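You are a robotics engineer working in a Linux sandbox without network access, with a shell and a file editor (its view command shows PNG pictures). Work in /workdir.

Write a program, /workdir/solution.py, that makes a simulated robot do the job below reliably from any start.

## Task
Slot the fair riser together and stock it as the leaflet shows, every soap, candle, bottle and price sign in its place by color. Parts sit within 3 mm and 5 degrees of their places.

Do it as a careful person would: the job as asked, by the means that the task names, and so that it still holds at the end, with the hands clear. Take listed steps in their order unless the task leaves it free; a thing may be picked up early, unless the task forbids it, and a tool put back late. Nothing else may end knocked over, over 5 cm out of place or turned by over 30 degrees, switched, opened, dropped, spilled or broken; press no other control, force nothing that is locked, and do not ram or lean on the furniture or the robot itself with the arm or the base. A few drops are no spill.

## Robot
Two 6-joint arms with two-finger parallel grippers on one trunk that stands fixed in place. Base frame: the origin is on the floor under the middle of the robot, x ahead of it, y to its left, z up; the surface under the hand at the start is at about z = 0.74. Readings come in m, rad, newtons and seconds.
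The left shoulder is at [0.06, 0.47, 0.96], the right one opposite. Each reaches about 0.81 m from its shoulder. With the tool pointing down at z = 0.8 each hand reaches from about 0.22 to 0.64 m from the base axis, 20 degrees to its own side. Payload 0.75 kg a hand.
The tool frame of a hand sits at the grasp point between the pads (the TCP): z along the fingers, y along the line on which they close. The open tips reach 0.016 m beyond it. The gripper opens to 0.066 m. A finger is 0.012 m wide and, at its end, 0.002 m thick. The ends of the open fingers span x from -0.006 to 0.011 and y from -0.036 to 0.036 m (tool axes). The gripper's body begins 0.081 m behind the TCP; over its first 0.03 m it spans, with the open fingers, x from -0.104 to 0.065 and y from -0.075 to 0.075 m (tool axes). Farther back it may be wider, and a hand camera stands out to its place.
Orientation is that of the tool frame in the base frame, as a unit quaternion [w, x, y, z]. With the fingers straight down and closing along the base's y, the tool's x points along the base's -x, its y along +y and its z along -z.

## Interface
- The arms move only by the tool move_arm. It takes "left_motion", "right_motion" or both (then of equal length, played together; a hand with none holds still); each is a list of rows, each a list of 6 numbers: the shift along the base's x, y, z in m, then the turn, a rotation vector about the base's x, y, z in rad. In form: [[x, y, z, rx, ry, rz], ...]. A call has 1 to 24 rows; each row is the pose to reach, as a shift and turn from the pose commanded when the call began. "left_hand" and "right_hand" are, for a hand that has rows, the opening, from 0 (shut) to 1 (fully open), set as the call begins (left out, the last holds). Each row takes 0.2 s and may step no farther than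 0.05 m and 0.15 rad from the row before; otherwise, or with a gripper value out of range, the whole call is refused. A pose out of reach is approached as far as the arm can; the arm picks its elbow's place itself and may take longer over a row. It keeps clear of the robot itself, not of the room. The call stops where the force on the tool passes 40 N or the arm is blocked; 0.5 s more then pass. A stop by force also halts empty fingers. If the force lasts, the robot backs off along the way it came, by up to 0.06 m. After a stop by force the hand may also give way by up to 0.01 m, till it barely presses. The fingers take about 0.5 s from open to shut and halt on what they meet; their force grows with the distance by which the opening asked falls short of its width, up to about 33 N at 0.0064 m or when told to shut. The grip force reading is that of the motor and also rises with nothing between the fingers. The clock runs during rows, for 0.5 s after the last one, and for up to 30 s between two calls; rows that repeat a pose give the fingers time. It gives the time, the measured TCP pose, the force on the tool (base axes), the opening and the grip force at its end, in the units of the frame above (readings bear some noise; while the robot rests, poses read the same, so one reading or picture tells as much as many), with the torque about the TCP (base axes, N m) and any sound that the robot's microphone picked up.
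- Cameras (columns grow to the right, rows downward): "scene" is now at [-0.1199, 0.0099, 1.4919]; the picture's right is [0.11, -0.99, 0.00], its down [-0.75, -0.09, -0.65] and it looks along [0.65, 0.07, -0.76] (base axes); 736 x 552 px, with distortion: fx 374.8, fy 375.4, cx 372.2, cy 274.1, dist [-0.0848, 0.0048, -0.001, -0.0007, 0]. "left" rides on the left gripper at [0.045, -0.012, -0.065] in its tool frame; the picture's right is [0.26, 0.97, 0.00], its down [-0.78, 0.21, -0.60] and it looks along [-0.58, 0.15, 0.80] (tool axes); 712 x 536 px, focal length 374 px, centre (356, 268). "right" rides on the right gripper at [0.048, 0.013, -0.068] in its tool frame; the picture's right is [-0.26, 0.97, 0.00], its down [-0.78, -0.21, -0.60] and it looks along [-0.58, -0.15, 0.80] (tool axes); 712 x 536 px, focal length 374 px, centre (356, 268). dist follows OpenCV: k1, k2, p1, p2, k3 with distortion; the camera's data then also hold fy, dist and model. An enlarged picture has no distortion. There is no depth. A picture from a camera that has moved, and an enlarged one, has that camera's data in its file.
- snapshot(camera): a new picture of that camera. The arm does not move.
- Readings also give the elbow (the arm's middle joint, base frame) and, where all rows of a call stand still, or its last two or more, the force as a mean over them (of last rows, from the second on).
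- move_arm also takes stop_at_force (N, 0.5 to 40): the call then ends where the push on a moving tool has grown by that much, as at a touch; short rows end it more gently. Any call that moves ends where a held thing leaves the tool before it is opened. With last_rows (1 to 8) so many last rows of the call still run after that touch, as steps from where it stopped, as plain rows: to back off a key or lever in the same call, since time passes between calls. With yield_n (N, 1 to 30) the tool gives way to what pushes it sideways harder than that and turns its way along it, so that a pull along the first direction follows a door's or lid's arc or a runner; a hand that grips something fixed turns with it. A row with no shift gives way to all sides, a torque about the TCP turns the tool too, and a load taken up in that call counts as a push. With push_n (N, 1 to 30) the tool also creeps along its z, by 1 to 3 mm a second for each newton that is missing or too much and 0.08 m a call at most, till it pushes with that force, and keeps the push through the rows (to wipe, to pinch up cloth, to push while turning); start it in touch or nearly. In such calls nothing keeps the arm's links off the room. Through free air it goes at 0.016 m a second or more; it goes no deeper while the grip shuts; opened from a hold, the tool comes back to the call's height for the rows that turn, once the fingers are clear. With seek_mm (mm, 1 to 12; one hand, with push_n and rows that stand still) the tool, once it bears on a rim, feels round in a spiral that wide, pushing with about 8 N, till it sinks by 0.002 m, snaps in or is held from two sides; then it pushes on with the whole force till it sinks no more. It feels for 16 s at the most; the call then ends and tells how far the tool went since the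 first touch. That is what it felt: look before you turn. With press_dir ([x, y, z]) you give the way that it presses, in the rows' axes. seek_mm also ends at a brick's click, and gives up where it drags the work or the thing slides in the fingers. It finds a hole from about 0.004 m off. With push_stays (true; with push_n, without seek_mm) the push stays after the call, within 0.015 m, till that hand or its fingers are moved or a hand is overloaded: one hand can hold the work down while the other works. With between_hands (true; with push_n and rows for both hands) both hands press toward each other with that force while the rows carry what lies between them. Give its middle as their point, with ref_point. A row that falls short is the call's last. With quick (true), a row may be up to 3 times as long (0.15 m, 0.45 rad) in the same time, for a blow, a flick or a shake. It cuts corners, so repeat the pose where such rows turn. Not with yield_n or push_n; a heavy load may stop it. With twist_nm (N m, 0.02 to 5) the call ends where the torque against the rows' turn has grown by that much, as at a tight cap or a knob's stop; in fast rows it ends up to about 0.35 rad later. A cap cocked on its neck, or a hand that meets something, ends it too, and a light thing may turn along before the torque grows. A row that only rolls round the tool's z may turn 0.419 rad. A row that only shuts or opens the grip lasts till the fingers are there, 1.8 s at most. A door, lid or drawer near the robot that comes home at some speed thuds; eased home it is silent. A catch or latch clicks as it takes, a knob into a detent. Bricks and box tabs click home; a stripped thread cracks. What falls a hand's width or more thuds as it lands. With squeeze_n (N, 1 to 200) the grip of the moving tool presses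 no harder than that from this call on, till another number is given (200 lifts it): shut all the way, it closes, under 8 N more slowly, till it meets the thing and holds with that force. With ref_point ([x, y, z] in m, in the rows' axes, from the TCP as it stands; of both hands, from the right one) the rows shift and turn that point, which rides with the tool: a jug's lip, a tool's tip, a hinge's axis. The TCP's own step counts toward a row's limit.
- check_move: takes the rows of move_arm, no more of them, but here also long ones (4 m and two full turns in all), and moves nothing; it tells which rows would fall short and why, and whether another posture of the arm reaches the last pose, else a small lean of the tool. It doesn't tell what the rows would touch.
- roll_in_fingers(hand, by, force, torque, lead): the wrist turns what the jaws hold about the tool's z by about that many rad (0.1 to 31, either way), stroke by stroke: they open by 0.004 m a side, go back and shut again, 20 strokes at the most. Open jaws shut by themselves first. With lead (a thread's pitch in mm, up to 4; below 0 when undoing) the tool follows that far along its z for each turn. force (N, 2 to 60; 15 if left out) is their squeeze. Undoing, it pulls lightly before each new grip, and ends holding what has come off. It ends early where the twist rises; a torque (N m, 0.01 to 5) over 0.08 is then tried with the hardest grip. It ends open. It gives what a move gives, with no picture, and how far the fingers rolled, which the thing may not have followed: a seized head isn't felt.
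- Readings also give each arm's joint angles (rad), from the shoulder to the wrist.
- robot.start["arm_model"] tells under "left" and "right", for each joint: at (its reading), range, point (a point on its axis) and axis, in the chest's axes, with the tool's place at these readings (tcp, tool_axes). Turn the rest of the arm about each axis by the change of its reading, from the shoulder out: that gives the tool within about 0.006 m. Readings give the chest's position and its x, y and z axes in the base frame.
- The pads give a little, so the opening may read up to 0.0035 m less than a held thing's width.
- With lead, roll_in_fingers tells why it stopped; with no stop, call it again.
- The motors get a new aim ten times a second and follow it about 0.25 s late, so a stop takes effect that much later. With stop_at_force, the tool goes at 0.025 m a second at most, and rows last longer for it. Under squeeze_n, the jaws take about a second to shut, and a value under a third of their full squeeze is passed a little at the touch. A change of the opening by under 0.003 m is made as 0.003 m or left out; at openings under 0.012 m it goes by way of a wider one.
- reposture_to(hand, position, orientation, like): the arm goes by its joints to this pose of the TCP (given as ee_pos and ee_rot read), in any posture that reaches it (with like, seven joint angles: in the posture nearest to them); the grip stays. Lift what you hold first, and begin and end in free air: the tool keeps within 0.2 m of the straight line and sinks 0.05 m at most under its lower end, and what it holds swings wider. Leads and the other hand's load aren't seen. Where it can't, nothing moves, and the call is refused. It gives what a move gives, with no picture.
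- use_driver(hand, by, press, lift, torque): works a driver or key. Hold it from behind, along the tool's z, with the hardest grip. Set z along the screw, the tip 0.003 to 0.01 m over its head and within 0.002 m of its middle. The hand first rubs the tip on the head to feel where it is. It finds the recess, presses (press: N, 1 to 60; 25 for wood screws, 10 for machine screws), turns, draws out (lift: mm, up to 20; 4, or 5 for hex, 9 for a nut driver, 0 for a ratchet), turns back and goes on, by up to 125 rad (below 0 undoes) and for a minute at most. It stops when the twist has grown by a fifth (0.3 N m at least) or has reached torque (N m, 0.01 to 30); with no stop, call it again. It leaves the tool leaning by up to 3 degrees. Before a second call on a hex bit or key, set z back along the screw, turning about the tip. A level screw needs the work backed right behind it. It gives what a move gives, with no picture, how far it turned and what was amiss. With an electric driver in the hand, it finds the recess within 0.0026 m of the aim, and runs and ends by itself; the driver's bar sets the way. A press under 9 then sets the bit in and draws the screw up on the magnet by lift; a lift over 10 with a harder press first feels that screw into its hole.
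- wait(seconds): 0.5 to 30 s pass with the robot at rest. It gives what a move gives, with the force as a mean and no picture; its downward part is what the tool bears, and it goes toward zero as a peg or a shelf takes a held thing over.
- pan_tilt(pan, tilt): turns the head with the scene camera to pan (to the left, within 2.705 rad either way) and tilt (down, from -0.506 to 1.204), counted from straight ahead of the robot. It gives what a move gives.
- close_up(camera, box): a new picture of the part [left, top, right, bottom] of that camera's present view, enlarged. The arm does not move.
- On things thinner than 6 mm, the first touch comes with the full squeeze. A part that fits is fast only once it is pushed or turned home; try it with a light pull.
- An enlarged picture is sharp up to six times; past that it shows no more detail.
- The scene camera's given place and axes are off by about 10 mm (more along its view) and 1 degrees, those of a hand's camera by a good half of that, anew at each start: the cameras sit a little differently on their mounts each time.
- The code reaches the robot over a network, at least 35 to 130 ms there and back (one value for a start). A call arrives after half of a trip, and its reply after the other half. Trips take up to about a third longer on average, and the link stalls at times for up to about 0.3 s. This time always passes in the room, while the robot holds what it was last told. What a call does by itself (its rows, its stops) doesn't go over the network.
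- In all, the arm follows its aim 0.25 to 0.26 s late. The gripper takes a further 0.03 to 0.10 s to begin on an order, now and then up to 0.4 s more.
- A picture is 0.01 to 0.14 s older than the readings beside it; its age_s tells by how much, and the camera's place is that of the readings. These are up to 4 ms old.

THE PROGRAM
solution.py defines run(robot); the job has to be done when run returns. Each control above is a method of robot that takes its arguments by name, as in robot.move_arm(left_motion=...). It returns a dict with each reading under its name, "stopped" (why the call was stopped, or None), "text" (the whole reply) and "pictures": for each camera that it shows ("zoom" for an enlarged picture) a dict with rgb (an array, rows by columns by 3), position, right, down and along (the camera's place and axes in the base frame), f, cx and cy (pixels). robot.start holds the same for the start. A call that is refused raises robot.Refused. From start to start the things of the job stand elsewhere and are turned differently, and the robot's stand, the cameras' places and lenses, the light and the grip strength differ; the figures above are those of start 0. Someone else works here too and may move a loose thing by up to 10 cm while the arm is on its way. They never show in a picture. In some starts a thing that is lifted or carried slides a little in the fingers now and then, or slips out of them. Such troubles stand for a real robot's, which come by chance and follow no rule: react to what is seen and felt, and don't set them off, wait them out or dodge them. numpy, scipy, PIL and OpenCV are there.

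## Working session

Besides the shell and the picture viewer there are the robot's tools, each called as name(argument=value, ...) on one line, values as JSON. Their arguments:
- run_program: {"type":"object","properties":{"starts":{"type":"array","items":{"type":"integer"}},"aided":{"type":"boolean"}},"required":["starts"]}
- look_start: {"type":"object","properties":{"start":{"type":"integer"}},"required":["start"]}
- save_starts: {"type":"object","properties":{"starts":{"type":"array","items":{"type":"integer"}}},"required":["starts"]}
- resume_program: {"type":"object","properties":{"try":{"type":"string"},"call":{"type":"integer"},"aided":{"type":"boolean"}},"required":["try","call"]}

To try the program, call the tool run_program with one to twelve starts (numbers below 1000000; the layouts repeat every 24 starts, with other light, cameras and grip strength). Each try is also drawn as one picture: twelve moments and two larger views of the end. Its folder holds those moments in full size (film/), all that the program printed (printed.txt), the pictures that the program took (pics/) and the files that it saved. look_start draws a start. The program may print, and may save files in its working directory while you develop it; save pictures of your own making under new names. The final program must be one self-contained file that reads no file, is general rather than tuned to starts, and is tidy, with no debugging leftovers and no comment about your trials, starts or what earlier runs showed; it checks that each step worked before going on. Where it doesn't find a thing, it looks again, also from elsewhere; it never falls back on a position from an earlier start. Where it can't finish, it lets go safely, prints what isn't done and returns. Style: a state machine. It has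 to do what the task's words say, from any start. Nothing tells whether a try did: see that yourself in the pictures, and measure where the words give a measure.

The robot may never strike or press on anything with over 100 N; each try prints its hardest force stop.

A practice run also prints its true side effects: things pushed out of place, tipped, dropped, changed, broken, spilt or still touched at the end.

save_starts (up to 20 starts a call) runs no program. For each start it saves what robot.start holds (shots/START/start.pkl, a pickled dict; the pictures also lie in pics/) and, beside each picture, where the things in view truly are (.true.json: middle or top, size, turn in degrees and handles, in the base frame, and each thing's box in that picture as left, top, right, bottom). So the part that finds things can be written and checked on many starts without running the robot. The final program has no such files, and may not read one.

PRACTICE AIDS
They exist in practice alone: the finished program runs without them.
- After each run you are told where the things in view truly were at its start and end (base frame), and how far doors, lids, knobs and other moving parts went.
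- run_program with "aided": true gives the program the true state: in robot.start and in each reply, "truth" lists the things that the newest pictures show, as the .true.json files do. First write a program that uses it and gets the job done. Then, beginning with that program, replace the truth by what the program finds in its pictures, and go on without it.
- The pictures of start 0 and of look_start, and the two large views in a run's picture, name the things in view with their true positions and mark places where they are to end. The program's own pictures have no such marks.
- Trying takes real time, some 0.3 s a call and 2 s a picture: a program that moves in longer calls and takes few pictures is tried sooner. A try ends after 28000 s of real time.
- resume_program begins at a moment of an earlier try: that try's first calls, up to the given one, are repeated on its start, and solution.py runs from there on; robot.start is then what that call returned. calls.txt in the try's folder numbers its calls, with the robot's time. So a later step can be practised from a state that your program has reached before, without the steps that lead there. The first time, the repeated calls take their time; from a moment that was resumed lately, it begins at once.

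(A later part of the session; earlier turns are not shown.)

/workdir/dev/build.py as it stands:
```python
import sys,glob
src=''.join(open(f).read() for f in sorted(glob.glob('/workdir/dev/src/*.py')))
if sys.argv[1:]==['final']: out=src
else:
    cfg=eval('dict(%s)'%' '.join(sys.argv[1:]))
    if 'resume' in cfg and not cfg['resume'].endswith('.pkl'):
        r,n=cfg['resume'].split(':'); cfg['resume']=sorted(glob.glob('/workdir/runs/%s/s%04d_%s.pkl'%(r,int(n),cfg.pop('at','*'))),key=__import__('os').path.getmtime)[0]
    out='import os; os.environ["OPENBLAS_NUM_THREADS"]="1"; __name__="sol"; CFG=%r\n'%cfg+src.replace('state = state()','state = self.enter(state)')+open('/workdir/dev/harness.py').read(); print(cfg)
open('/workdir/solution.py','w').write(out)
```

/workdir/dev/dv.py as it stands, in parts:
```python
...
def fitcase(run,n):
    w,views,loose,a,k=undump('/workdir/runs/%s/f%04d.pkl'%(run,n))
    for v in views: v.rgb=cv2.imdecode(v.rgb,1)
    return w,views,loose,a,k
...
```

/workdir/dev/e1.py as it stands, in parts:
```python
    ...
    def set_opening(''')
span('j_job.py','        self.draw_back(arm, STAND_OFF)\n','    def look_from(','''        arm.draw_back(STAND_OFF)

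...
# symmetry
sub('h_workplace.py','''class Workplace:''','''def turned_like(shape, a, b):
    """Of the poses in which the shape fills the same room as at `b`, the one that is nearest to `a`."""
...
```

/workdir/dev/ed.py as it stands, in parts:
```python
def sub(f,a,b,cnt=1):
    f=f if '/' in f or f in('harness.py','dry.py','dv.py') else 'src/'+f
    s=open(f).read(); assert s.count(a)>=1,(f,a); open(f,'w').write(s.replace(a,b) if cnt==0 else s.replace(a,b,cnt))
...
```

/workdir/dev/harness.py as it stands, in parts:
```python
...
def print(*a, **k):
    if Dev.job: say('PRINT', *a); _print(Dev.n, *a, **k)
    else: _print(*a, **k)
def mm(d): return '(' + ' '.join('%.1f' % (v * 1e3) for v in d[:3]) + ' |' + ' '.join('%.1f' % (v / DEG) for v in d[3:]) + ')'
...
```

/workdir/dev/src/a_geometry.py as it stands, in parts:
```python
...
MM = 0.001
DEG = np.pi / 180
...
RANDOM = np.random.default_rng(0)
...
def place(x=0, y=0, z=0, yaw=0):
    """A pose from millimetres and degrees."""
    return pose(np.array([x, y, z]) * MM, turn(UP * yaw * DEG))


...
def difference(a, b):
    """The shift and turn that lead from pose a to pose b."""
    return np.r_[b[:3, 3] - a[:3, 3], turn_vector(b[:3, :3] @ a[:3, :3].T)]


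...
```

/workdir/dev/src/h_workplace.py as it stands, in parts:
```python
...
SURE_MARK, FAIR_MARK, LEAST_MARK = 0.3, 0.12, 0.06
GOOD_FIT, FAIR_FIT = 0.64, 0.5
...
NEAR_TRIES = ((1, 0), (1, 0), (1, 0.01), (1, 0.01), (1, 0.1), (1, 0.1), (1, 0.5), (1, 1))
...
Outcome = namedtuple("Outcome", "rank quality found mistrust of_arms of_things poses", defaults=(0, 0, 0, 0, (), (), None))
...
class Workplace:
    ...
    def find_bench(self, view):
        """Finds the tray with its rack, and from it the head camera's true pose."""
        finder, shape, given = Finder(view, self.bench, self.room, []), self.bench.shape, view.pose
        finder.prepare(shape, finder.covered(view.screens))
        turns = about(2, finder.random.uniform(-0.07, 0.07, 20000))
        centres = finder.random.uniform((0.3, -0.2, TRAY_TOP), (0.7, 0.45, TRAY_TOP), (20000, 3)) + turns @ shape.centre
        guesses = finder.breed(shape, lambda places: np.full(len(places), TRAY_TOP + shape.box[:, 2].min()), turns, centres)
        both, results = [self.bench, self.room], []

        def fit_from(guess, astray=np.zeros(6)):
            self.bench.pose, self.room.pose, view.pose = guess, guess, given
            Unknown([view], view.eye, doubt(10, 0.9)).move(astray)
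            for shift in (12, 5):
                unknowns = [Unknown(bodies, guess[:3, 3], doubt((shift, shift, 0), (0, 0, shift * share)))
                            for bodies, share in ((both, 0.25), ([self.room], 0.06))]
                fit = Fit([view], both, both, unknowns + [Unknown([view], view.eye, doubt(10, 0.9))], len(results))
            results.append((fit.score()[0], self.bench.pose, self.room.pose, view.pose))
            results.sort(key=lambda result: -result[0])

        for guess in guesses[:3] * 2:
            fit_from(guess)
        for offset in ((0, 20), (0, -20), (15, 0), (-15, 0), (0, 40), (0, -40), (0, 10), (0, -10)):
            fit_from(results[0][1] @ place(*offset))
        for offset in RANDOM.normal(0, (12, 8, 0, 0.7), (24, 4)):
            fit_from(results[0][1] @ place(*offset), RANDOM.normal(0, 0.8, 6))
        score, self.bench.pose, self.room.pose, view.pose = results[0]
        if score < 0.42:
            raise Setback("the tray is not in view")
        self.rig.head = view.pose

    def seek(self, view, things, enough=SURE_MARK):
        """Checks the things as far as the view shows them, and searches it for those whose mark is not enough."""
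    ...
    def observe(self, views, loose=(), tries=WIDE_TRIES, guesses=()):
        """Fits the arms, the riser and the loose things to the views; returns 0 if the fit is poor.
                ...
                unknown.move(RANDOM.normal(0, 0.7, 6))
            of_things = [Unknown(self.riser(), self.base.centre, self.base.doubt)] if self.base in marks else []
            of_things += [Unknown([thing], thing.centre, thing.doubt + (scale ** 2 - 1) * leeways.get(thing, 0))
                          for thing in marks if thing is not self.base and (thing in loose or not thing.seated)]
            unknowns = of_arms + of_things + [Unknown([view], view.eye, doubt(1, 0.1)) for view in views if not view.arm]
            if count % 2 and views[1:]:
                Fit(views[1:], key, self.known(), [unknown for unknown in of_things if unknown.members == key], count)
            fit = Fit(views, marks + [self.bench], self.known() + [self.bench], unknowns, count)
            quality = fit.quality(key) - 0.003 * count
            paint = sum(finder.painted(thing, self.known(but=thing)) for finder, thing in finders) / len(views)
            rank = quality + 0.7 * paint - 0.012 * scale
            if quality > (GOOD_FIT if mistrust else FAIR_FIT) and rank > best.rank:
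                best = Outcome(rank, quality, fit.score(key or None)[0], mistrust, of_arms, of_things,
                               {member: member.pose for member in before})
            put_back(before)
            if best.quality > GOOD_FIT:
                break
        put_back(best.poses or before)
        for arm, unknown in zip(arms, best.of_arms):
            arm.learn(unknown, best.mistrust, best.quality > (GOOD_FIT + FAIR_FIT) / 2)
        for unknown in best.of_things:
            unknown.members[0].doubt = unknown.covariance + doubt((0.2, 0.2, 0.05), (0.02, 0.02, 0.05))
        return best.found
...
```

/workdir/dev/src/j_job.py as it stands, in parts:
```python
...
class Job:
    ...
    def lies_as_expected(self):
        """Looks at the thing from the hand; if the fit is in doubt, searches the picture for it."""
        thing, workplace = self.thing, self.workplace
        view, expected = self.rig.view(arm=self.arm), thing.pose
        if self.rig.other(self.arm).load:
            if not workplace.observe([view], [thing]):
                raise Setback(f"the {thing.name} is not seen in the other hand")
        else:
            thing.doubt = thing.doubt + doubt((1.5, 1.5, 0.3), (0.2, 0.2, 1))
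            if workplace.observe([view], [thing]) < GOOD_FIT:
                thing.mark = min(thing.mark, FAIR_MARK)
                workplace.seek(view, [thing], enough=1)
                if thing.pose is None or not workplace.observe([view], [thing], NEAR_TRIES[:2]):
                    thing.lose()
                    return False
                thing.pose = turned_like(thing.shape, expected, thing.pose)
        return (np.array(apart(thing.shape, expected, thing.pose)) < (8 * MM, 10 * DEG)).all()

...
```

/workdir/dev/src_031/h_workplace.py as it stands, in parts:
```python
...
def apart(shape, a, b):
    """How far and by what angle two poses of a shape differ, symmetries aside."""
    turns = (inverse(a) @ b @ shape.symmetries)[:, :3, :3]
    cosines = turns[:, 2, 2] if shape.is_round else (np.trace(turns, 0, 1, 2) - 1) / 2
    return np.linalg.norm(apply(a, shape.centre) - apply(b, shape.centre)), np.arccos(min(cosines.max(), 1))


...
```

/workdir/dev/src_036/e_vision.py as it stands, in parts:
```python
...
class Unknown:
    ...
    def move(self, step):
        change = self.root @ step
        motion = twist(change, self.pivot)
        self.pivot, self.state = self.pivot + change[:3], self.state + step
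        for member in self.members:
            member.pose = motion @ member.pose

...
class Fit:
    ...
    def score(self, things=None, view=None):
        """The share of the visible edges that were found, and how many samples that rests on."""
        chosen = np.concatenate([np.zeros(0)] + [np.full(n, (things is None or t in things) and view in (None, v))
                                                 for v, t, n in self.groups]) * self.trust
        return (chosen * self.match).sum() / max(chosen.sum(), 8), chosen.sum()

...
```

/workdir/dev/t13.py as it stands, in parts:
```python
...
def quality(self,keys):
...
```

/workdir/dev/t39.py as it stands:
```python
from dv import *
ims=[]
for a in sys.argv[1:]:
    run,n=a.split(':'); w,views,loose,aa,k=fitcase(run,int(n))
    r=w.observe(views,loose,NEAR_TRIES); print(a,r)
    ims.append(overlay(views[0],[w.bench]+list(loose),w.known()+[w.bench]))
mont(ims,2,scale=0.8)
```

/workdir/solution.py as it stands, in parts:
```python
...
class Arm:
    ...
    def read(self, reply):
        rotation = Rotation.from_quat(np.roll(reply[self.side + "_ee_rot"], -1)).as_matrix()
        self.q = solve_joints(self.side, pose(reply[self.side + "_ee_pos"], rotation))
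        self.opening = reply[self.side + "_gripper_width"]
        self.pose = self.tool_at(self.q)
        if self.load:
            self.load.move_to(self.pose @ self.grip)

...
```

```bash
cd /workdir/dev; python - <<'E'
from ed import *
sub('h_workplace.py','def fit_from(guess, astray=np.zeros(6)):','def fit_from(guess, scatter=0.0):')
sub('h_workplace.py','.move(astray)','.move(RANDOM.normal(0, scatter, 6))')
sub('h_workplace.py','place(*offset), RANDOM.normal(0, 0.8, 6))','place(*offset), 0.8)')
E
cat > t42.py <<'E'
# replay lies_as_expected's doubtful cases
from dv import *
for a in sys.argv[1:]:
    run,n=a.split(':'); w,views,loose,aa,k=fitcase(run,int(n)); t=loose[0]; e=t.pose
    r=w.observe(views,loose); p1=t.pose
    t.mark=min(t.mark,FAIR_MARK); w.seek(views[0],[t],enough=1)
    if t.pose is None: print(a,t.name,'%.2f'%r,mm(difference(e,p1)),'lost'); continue
    m=t.mark; r2=w.observe(views,loose,NEAR_TRIES[:2])
    print(a,t.name,'%.2f'%r,mm(difference(e,p1)),'mark %.2f second %.2f'%(m,r2),np.round(np.array(apart(t.shape,e,t.pose))/(MM,DEG),1))
E
python t42.py 036_start58:653 036_start58:666 036_start60:278 036_start60:350 036_start60:468 036_start60:532 036_start60:654 036_start49:461 036_start49:476 036_start49:624 036_start60:402 2>&1 | tail -14; cat src/f_finder.py | sed -n '150,257p'
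```

```text
036_start58:653 blue sign 0.55 (31.1 -8.0 5.4 |-9.2 -3.4 22.7) mark 0.15 second 0.00 [3.3 6. ]
036_start58:666 blue sign 0.00 (0.0 0.0 0.0 |0.0 0.0 0.0) mark 0.14 second 0.00 [4.5 7.9]
036_start60:278 rail 0.00 (0.0 0.0 0.0 |0.0 0.0 0.0) mark 0.43 second 0.00 [0.  0.1]
036_start60:350 rail 0.00 (0.0 0.0 0.0 |0.0 0.0 0.0) mark 0.12 second 0.00 [0. 0.]
036_start60:468 white bottle 0.00 (0.0 0.0 0.0 |0.0 0.0 0.0) mark 0.56 second 0.00 [0.4 0.2]
036_start60:532 orange bottle 0.00 (0.0 0.0 0.0 |0.0 0.0 0.0) mark 0.28 second 0.00 [0.1 0.2]
036_start60:654 red candle 0.00 (0.0 0.0 0.0 |0.0 0.0 0.0) mark 0.53 second 0.00 [0.  0.1]
036_start49:461 blue bottle 0.00 (0.0 0.0 0.0 |0.0 0.0 0.0) mark 0.17 second 0.00 [3.  0.8]
036_start49:476 blue bottle 0.62 (-0.6 0.2 0.1 |0.3 0.2 -1.0) lost
036_start49:624 red candle 0.61 (0.7 -0.1 -0.1 |0.7 0.9 0.4) lost
036_start60:402 blue bottle 0.00 (0.0 0.0 0.0 |0.0 0.0 0.0) mark 0.20 second 0.65 [45.3 90.5]
        bends = np.linalg.norm(np.cross(shape.edges[:, 2], shape.edges[:, 3]), axis=1)
        share = np.where(shape.edge_kind == OUTLINE, 0.3 * bends, 1) * np.sqrt(shape.edge_trust)
        self.some_edges = self.random.choice(len(share), 90, False, share / share.sum())

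    def scatter(self, shape, ground, covered, turns):
        """For each of the turns, a place that puts a painted spot of the shape on a pixel of that colour."""
        pixels, spots = [], []
        for (paint, skin), some in zip(self.skin.items(), np.array_split(turns, len(self.skin))):
            weight = (self.maps[paint][-1] * ~covered)[::2, ::2].astype(float) ** 2
            weight = (weight / (0.03 + cv2.blur(weight, (41, 41))).clip(0.03)).ravel() + 1e-12
            chosen = self.random.choice(len(weight), len(some), p=weight / weight.sum())
            pixels.append(2 * np.array(np.unravel_index(chosen, covered[::2, ::2].shape)[::-1]).T)
            spots.append(self.random.choice(skin[:, 0], len(some)))
        rays, arms = self.view.rays(np.vstack(pixels)), np.einsum("nij,nj->ni", turns, np.vstack(spots) - shape.centre)
        levels = np.where(self.random.random(len(turns)) < 0.75, TRAY_TOP - 0.004,
                          self.random.choice(np.unique(ground.map)[1:], len(turns)))
        rise = levels + arms[:, 2] + shape.depth_below(turns) - self.view.eye[2]
        return self.view.eye + rays * (rise / np.minimum(rays[:, 2], -0.05))[:, None] - arms

    def breed(self, shape, ground, turns, centres, tumbling=False):
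        """Keeps the best poses and tries others near them, ever nearer; returns the best apart."""
        eye = self.view.eye
        rounds, (families, family, children) = (TUMBLING_ROUNDS, (20, 5, 30)) if tumbling else (ROUNDS, (6, 12, 14))
        spin = np.full(3, 0.2) if tumbling else UP * 0.012 / shape.radius
        for level, step in rounds:
            heights = ground(centres).clip(0.7) + shape.depth_below(turns)
            centres = eye + (centres - eye) * ((heights - eye[2]) / (centres[:, 2] - eye[2]))[:, None]
            rating = self.rate(shape, turns, centres - turns @ shape.centre, level, tumbling) * (ground(centres) > 0)
            order, leaders, chosen = np.argsort(-rating)[:100 * families], [], []
            while len(order) and len(leaders) < families:
                cosines = (turns[order] * turns[order[0]]).sum(1)[:, [2] if shape.is_round else [0, 2]]
                parallel = (cosines > 0.85 if tumbling else abs(cosines) > 0.7).all(1)
                alike = (np.linalg.norm(centres[order] - centres[order[0]], axis=1) < (0.04 if tumbling else 0.025)) & parallel
                leaders.append(order[0])
                chosen += list(order[alike][:family])
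                order = order[~alike]
            if step:
                parents = np.repeat(chosen, children)
                noise = self.random.standard_normal((len(parents), 6)) * step * (np.arange(len(parents)) % children > 0)[:, None]
                turns = Rotation.from_rotvec(noise[:, 3:] * spin).as_matrix() @ turns[parents]
                centres = centres[parents] + noise[:, :3] * (7 * MM + 0.05 * shape.radius) * (1, 1, 0)
        return [pose(centres[i] - turns[i] @ shape.centre, turns[i]) for i in leaders]

    def paint_match(self, thing, bodies):
        """The mean likeness of the thing's skin where it shows, and the share of it that shows."""
        means, shares = [], []
        for paint, skin in thing.shape.skin.items():
            points, normals = apply(thing.pose, skin[:, 0]), skin[:, 1] @ thing.pose[:3, :3].T
            area = ((self.view.eye - points) * normals).sum(1).clip(0)
            shown = (area > 0) & self.view.shows(points + MM * normals, bodies)
            shares.append(area[shown].sum() / max(area.sum(), 1e-6))
            if shown.any():
                columns, rows = np.rint(self.view.project(points[shown])[0].clip(0, self.view.size - 1)).astype(int).T
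                means.append(np.average(paint_table(paint)[self.shades[rows, columns]], 0, area[shown]))
        return np.prod(means) ** (1 / len(means)) if means else 0, np.mean(shares)

    def painted(self, thing, bodies):
        likeness, share = self.paint_match(thing, bodies)
        return likeness * np.sqrt(share)

    def is_slotted(self, thing, guess):
        gaps = [apart(thing.shape, guess, self.bench.pose @ slot) for slot in thing.slots]
        return thing.seated or any(shift < 15 * MM and angle < 8 * DEG for shift, angle in gaps)

    def best_of(self, thing, guesses, others, solids=()):
        """The guess that fits best, as a mark and a body with its doubt.

        It should not be sunk in the solids, and a plate that is out of its slot is easily mistaken if seen edge-on.
        """
        ground, best = Ground(self.bench, others), (0, None)
        guesses = [guess @ lookalike for guess in guesses
                   for lookalike in thing.shape.lookalikes[:1 if self.is_slotted(thing, guess) else None]]
        for guess, loosely in itertools.product(guesses, (False,) if thing.seated else (False, True)):
            trial = Body(thing.name, thing.shape, guess)
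            if self.painted(trial, others) < max(0.1, best[0]):
                continue
            spread = ground.resting_doubt(trial, self.view.eye) if loosely else SEATED_DOUBT
            for share in (1, 0.3, 0.05) if loosely and leans(trial) else (1,):
                if share < 1:
                    ray = self.view.eye - trial.centre
                    trial.pose = shifted(trial.pose, ray / max(ray[2], 0.05) * max(ground.depth_of(trial), 0))
                unknown = Unknown([trial], trial.centre, share * spread)
                edges, support = Fit([self.view], [trial], others + [trial, self.bench], [unknown]).score()
            trial.doubt = unknown.covariance
            sunk = max(ground.depth_of(trial), -clearance(apply(trial.pose, trial.shape.probes)[None], 0, solids)[0]) > 3.5 * MM
            mark = edges * self.painted(trial, others) * min(1, support / 20) * (0.5 if sunk else 1)
            if thing.slots and not self.is_slotted(thing, trial.pose):
                mark *= edges * abs(unit(trial.centre - self.view.eye) @ trial.pose[:3, 1]) ** 0.3
            elif thing.slots and apart(thing.shape, guess, trial.pose)[0] > 4 * MM:
                mark *= 0.8
            best = max(best, (mark, trial), key=lambda result: result[0])
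        return best

    def search(self, thing, others):
        """Looks for the thing all over the view: resting on a side, and if it leans or has got lost, turned anyhow."""
        shape, ground, solids = thing.shape, Ground(self.bench, others), others + [self.room]
        covered = self.covered([other for other in others if not other.shape.bears_things] + self.view.screens + [self.room])
        self.prepare(shape, covered)
        count = int(5000 + 50000 * shape.radius)
        turns = about(2, self.random.uniform(0, 2 * np.pi, count)) @ RESTS[self.random.choice(6, count, p=shape.rests)]
        best = self.best_of(thing, self.breed(shape, ground.height, turns, self.scatter(shape, ground, covered, turns)), others, solids)
        hint = best[1].pose if best[0] > 0.25 and leans(best[1]) else thing.last_pose
        if best[0] < 0.55 and hint is not None:
            swings = self.random.standard_normal((20000, 3)) * self.random.choice((0.3, 0.6, 1.2, 3), (20000, 1))
            turns = Rotation.from_rotvec(swings).as_matrix() @ hint[:3, :3]
            guesses = self.breed(shape, ground.height, turns, self.scatter(shape, ground, covered, turns), tumbling=True)
            best = max(best, self.best_of(thing, guesses, others, solids), key=lambda result: result[0])
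        return best
```

```bash
cd /workdir/dev; python - <<'E'
from ed import *
sub('h_workplace.py','''            quality = fit.quality(key) - 0.003 * count
''','''            quality, found = fit.quality(key) - 0.003 * count, fit.score(key or None)[0]
''')
sub('h_workplace.py','''            if quality > (GOOD_FIT if mistrust else FAIR_FIT) and rank > best.rank:
                best = Outcome(rank, quality, fit.score(key or None)[0], mistrust, of_arms, of_things,
                               {member: member.pose for member in before})
''','''            plain_to_hand = views[0].arm is not None and found > 0.7
            if quality > (GOOD_FIT if mistrust else FAIR_FIT - 0.1 * plain_to_hand) and rank > best.rank:
                best = Outcome(rank, quality, found, mistrust, of_arms, of_things, {member: member.pose for member in before})
''')
sub('j_job.py','''            if workplace.observe([view], [thing]) < GOOD_FIT:
''','''            found = workplace.observe([view], [thing])
            if found < (FAIR_FIT if apart(thing.shape, expected, thing.pose)[0] < 2 * MM else GOOD_FIT):
''')
E
python t42.py 036_start58:653 036_start58:666 036_start60:278 036_start60:350 036_start60:468 036_start49:461 036_start60:402 2>&1 | tail -14; D=1 N=8 python t13.py 036_start49:461 036_start60:402 | cut -c1-200; python t39.py 036_start49:461 036_start60:402 036_start49:476 036_start58:666
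```

```text
036_start58:653 blue sign 0.78 (-1.5 -1.3 3.3 |-0.3 0.4 0.4) mark 0.18 second 0.78 [4. 1.]
036_start58:666 blue sign 0.77 (-3.1 -1.7 2.3 |-0.3 1.3 -0.2) mark 0.15 second 0.77 [4.6 1.8]
036_start60:278 rail 0.75 (2.5 2.9 -1.5 |6.4 -0.5 0.2) mark 0.43 second 0.73 [2.8 0.6]
036_start60:350 rail 0.76 (1.5 -1.9 2.3 |-2.6 2.3 -0.9) mark 0.13 second 0.88 [3.  4.6]
036_start60:468 white bottle 0.72 (-0.3 0.5 -0.1 |0.0 0.1 0.3) mark 0.56 second 0.72 [0.7 0.1]
036_start49:461 blue bottle 0.00 (0.0 0.0 0.0 |0.0 0.0 0.0) mark 0.17 second 0.00 [3.  0.8]
036_start60:402 blue bottle 0.00 (0.0 0.0 0.0 |0.0 0.0 0.0) mark 0.20 second 0.65 [45.3 90.5]
036_start49:461 blue bottle 0.00
  q0.45 key 0.45/141 rest 0.58/26 paint 0.38/1.0 (-0.3 -1.7 0.1 |-0.1 -0.2 -0.0)
      h:blue b 0.45/141 h:bench 0.58/26
  q0.46 key 0.46/142 rest 0.56/26 paint 0.38/1.0 (-0.3 -1.9 -0.0 |-0.2 -0.2 0.0)
      h:blue b 0.46/142 h:bench 0.56/26
036_start60:402 blue bottle 0.00
  q0.33 key 0.33/57 rest 0.67/32 paint 0.59/1.0 (4.7 0.1 -0.5 |-0.1 -0.8 -0.2)
      h:blue b 0.33/57 h:bench 0.67/32
  q0.32 key 0.32/56 rest 0.76/27 paint 0.59/1.0 (1.1 -0.8 -0.4 |-0.0 -1.4 -0.6)
      h:blue b 0.32/56 h:bench 0.76/27
036_start49:461 0
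036_start60:402 0
036_start49:476 0.6197755477905655
036_start58:666 0
```

View /workdir/v/a.png

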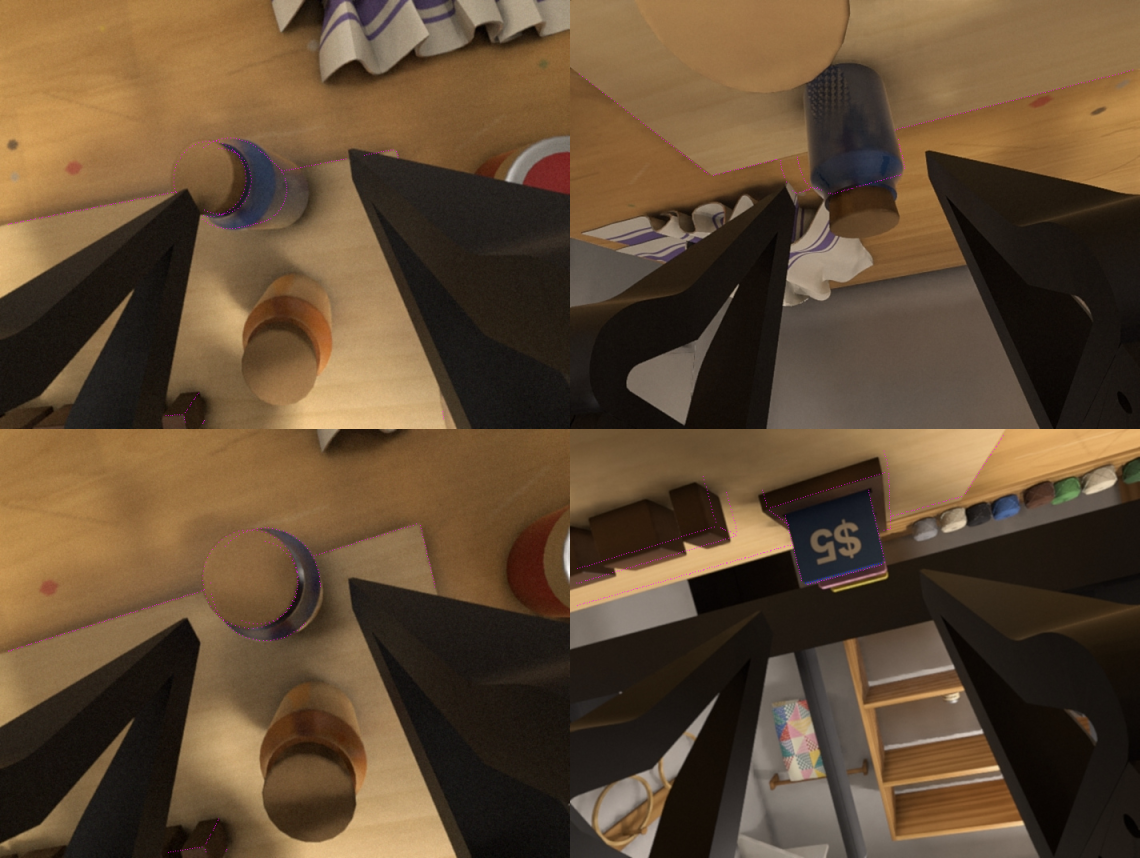

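```bash
cd /workdir/dev; cp -r src src_037; python build.py "moves=1, fits=1, most=20"; python -c "import ast;ast.parse(open('/workdir/solution.py').read())"; df -h /workdir | tail -1
```

```text
{'moves': 1, 'fits': 1, 'most': 20}
/dev/vda        252G   24G   58G  29% /
```

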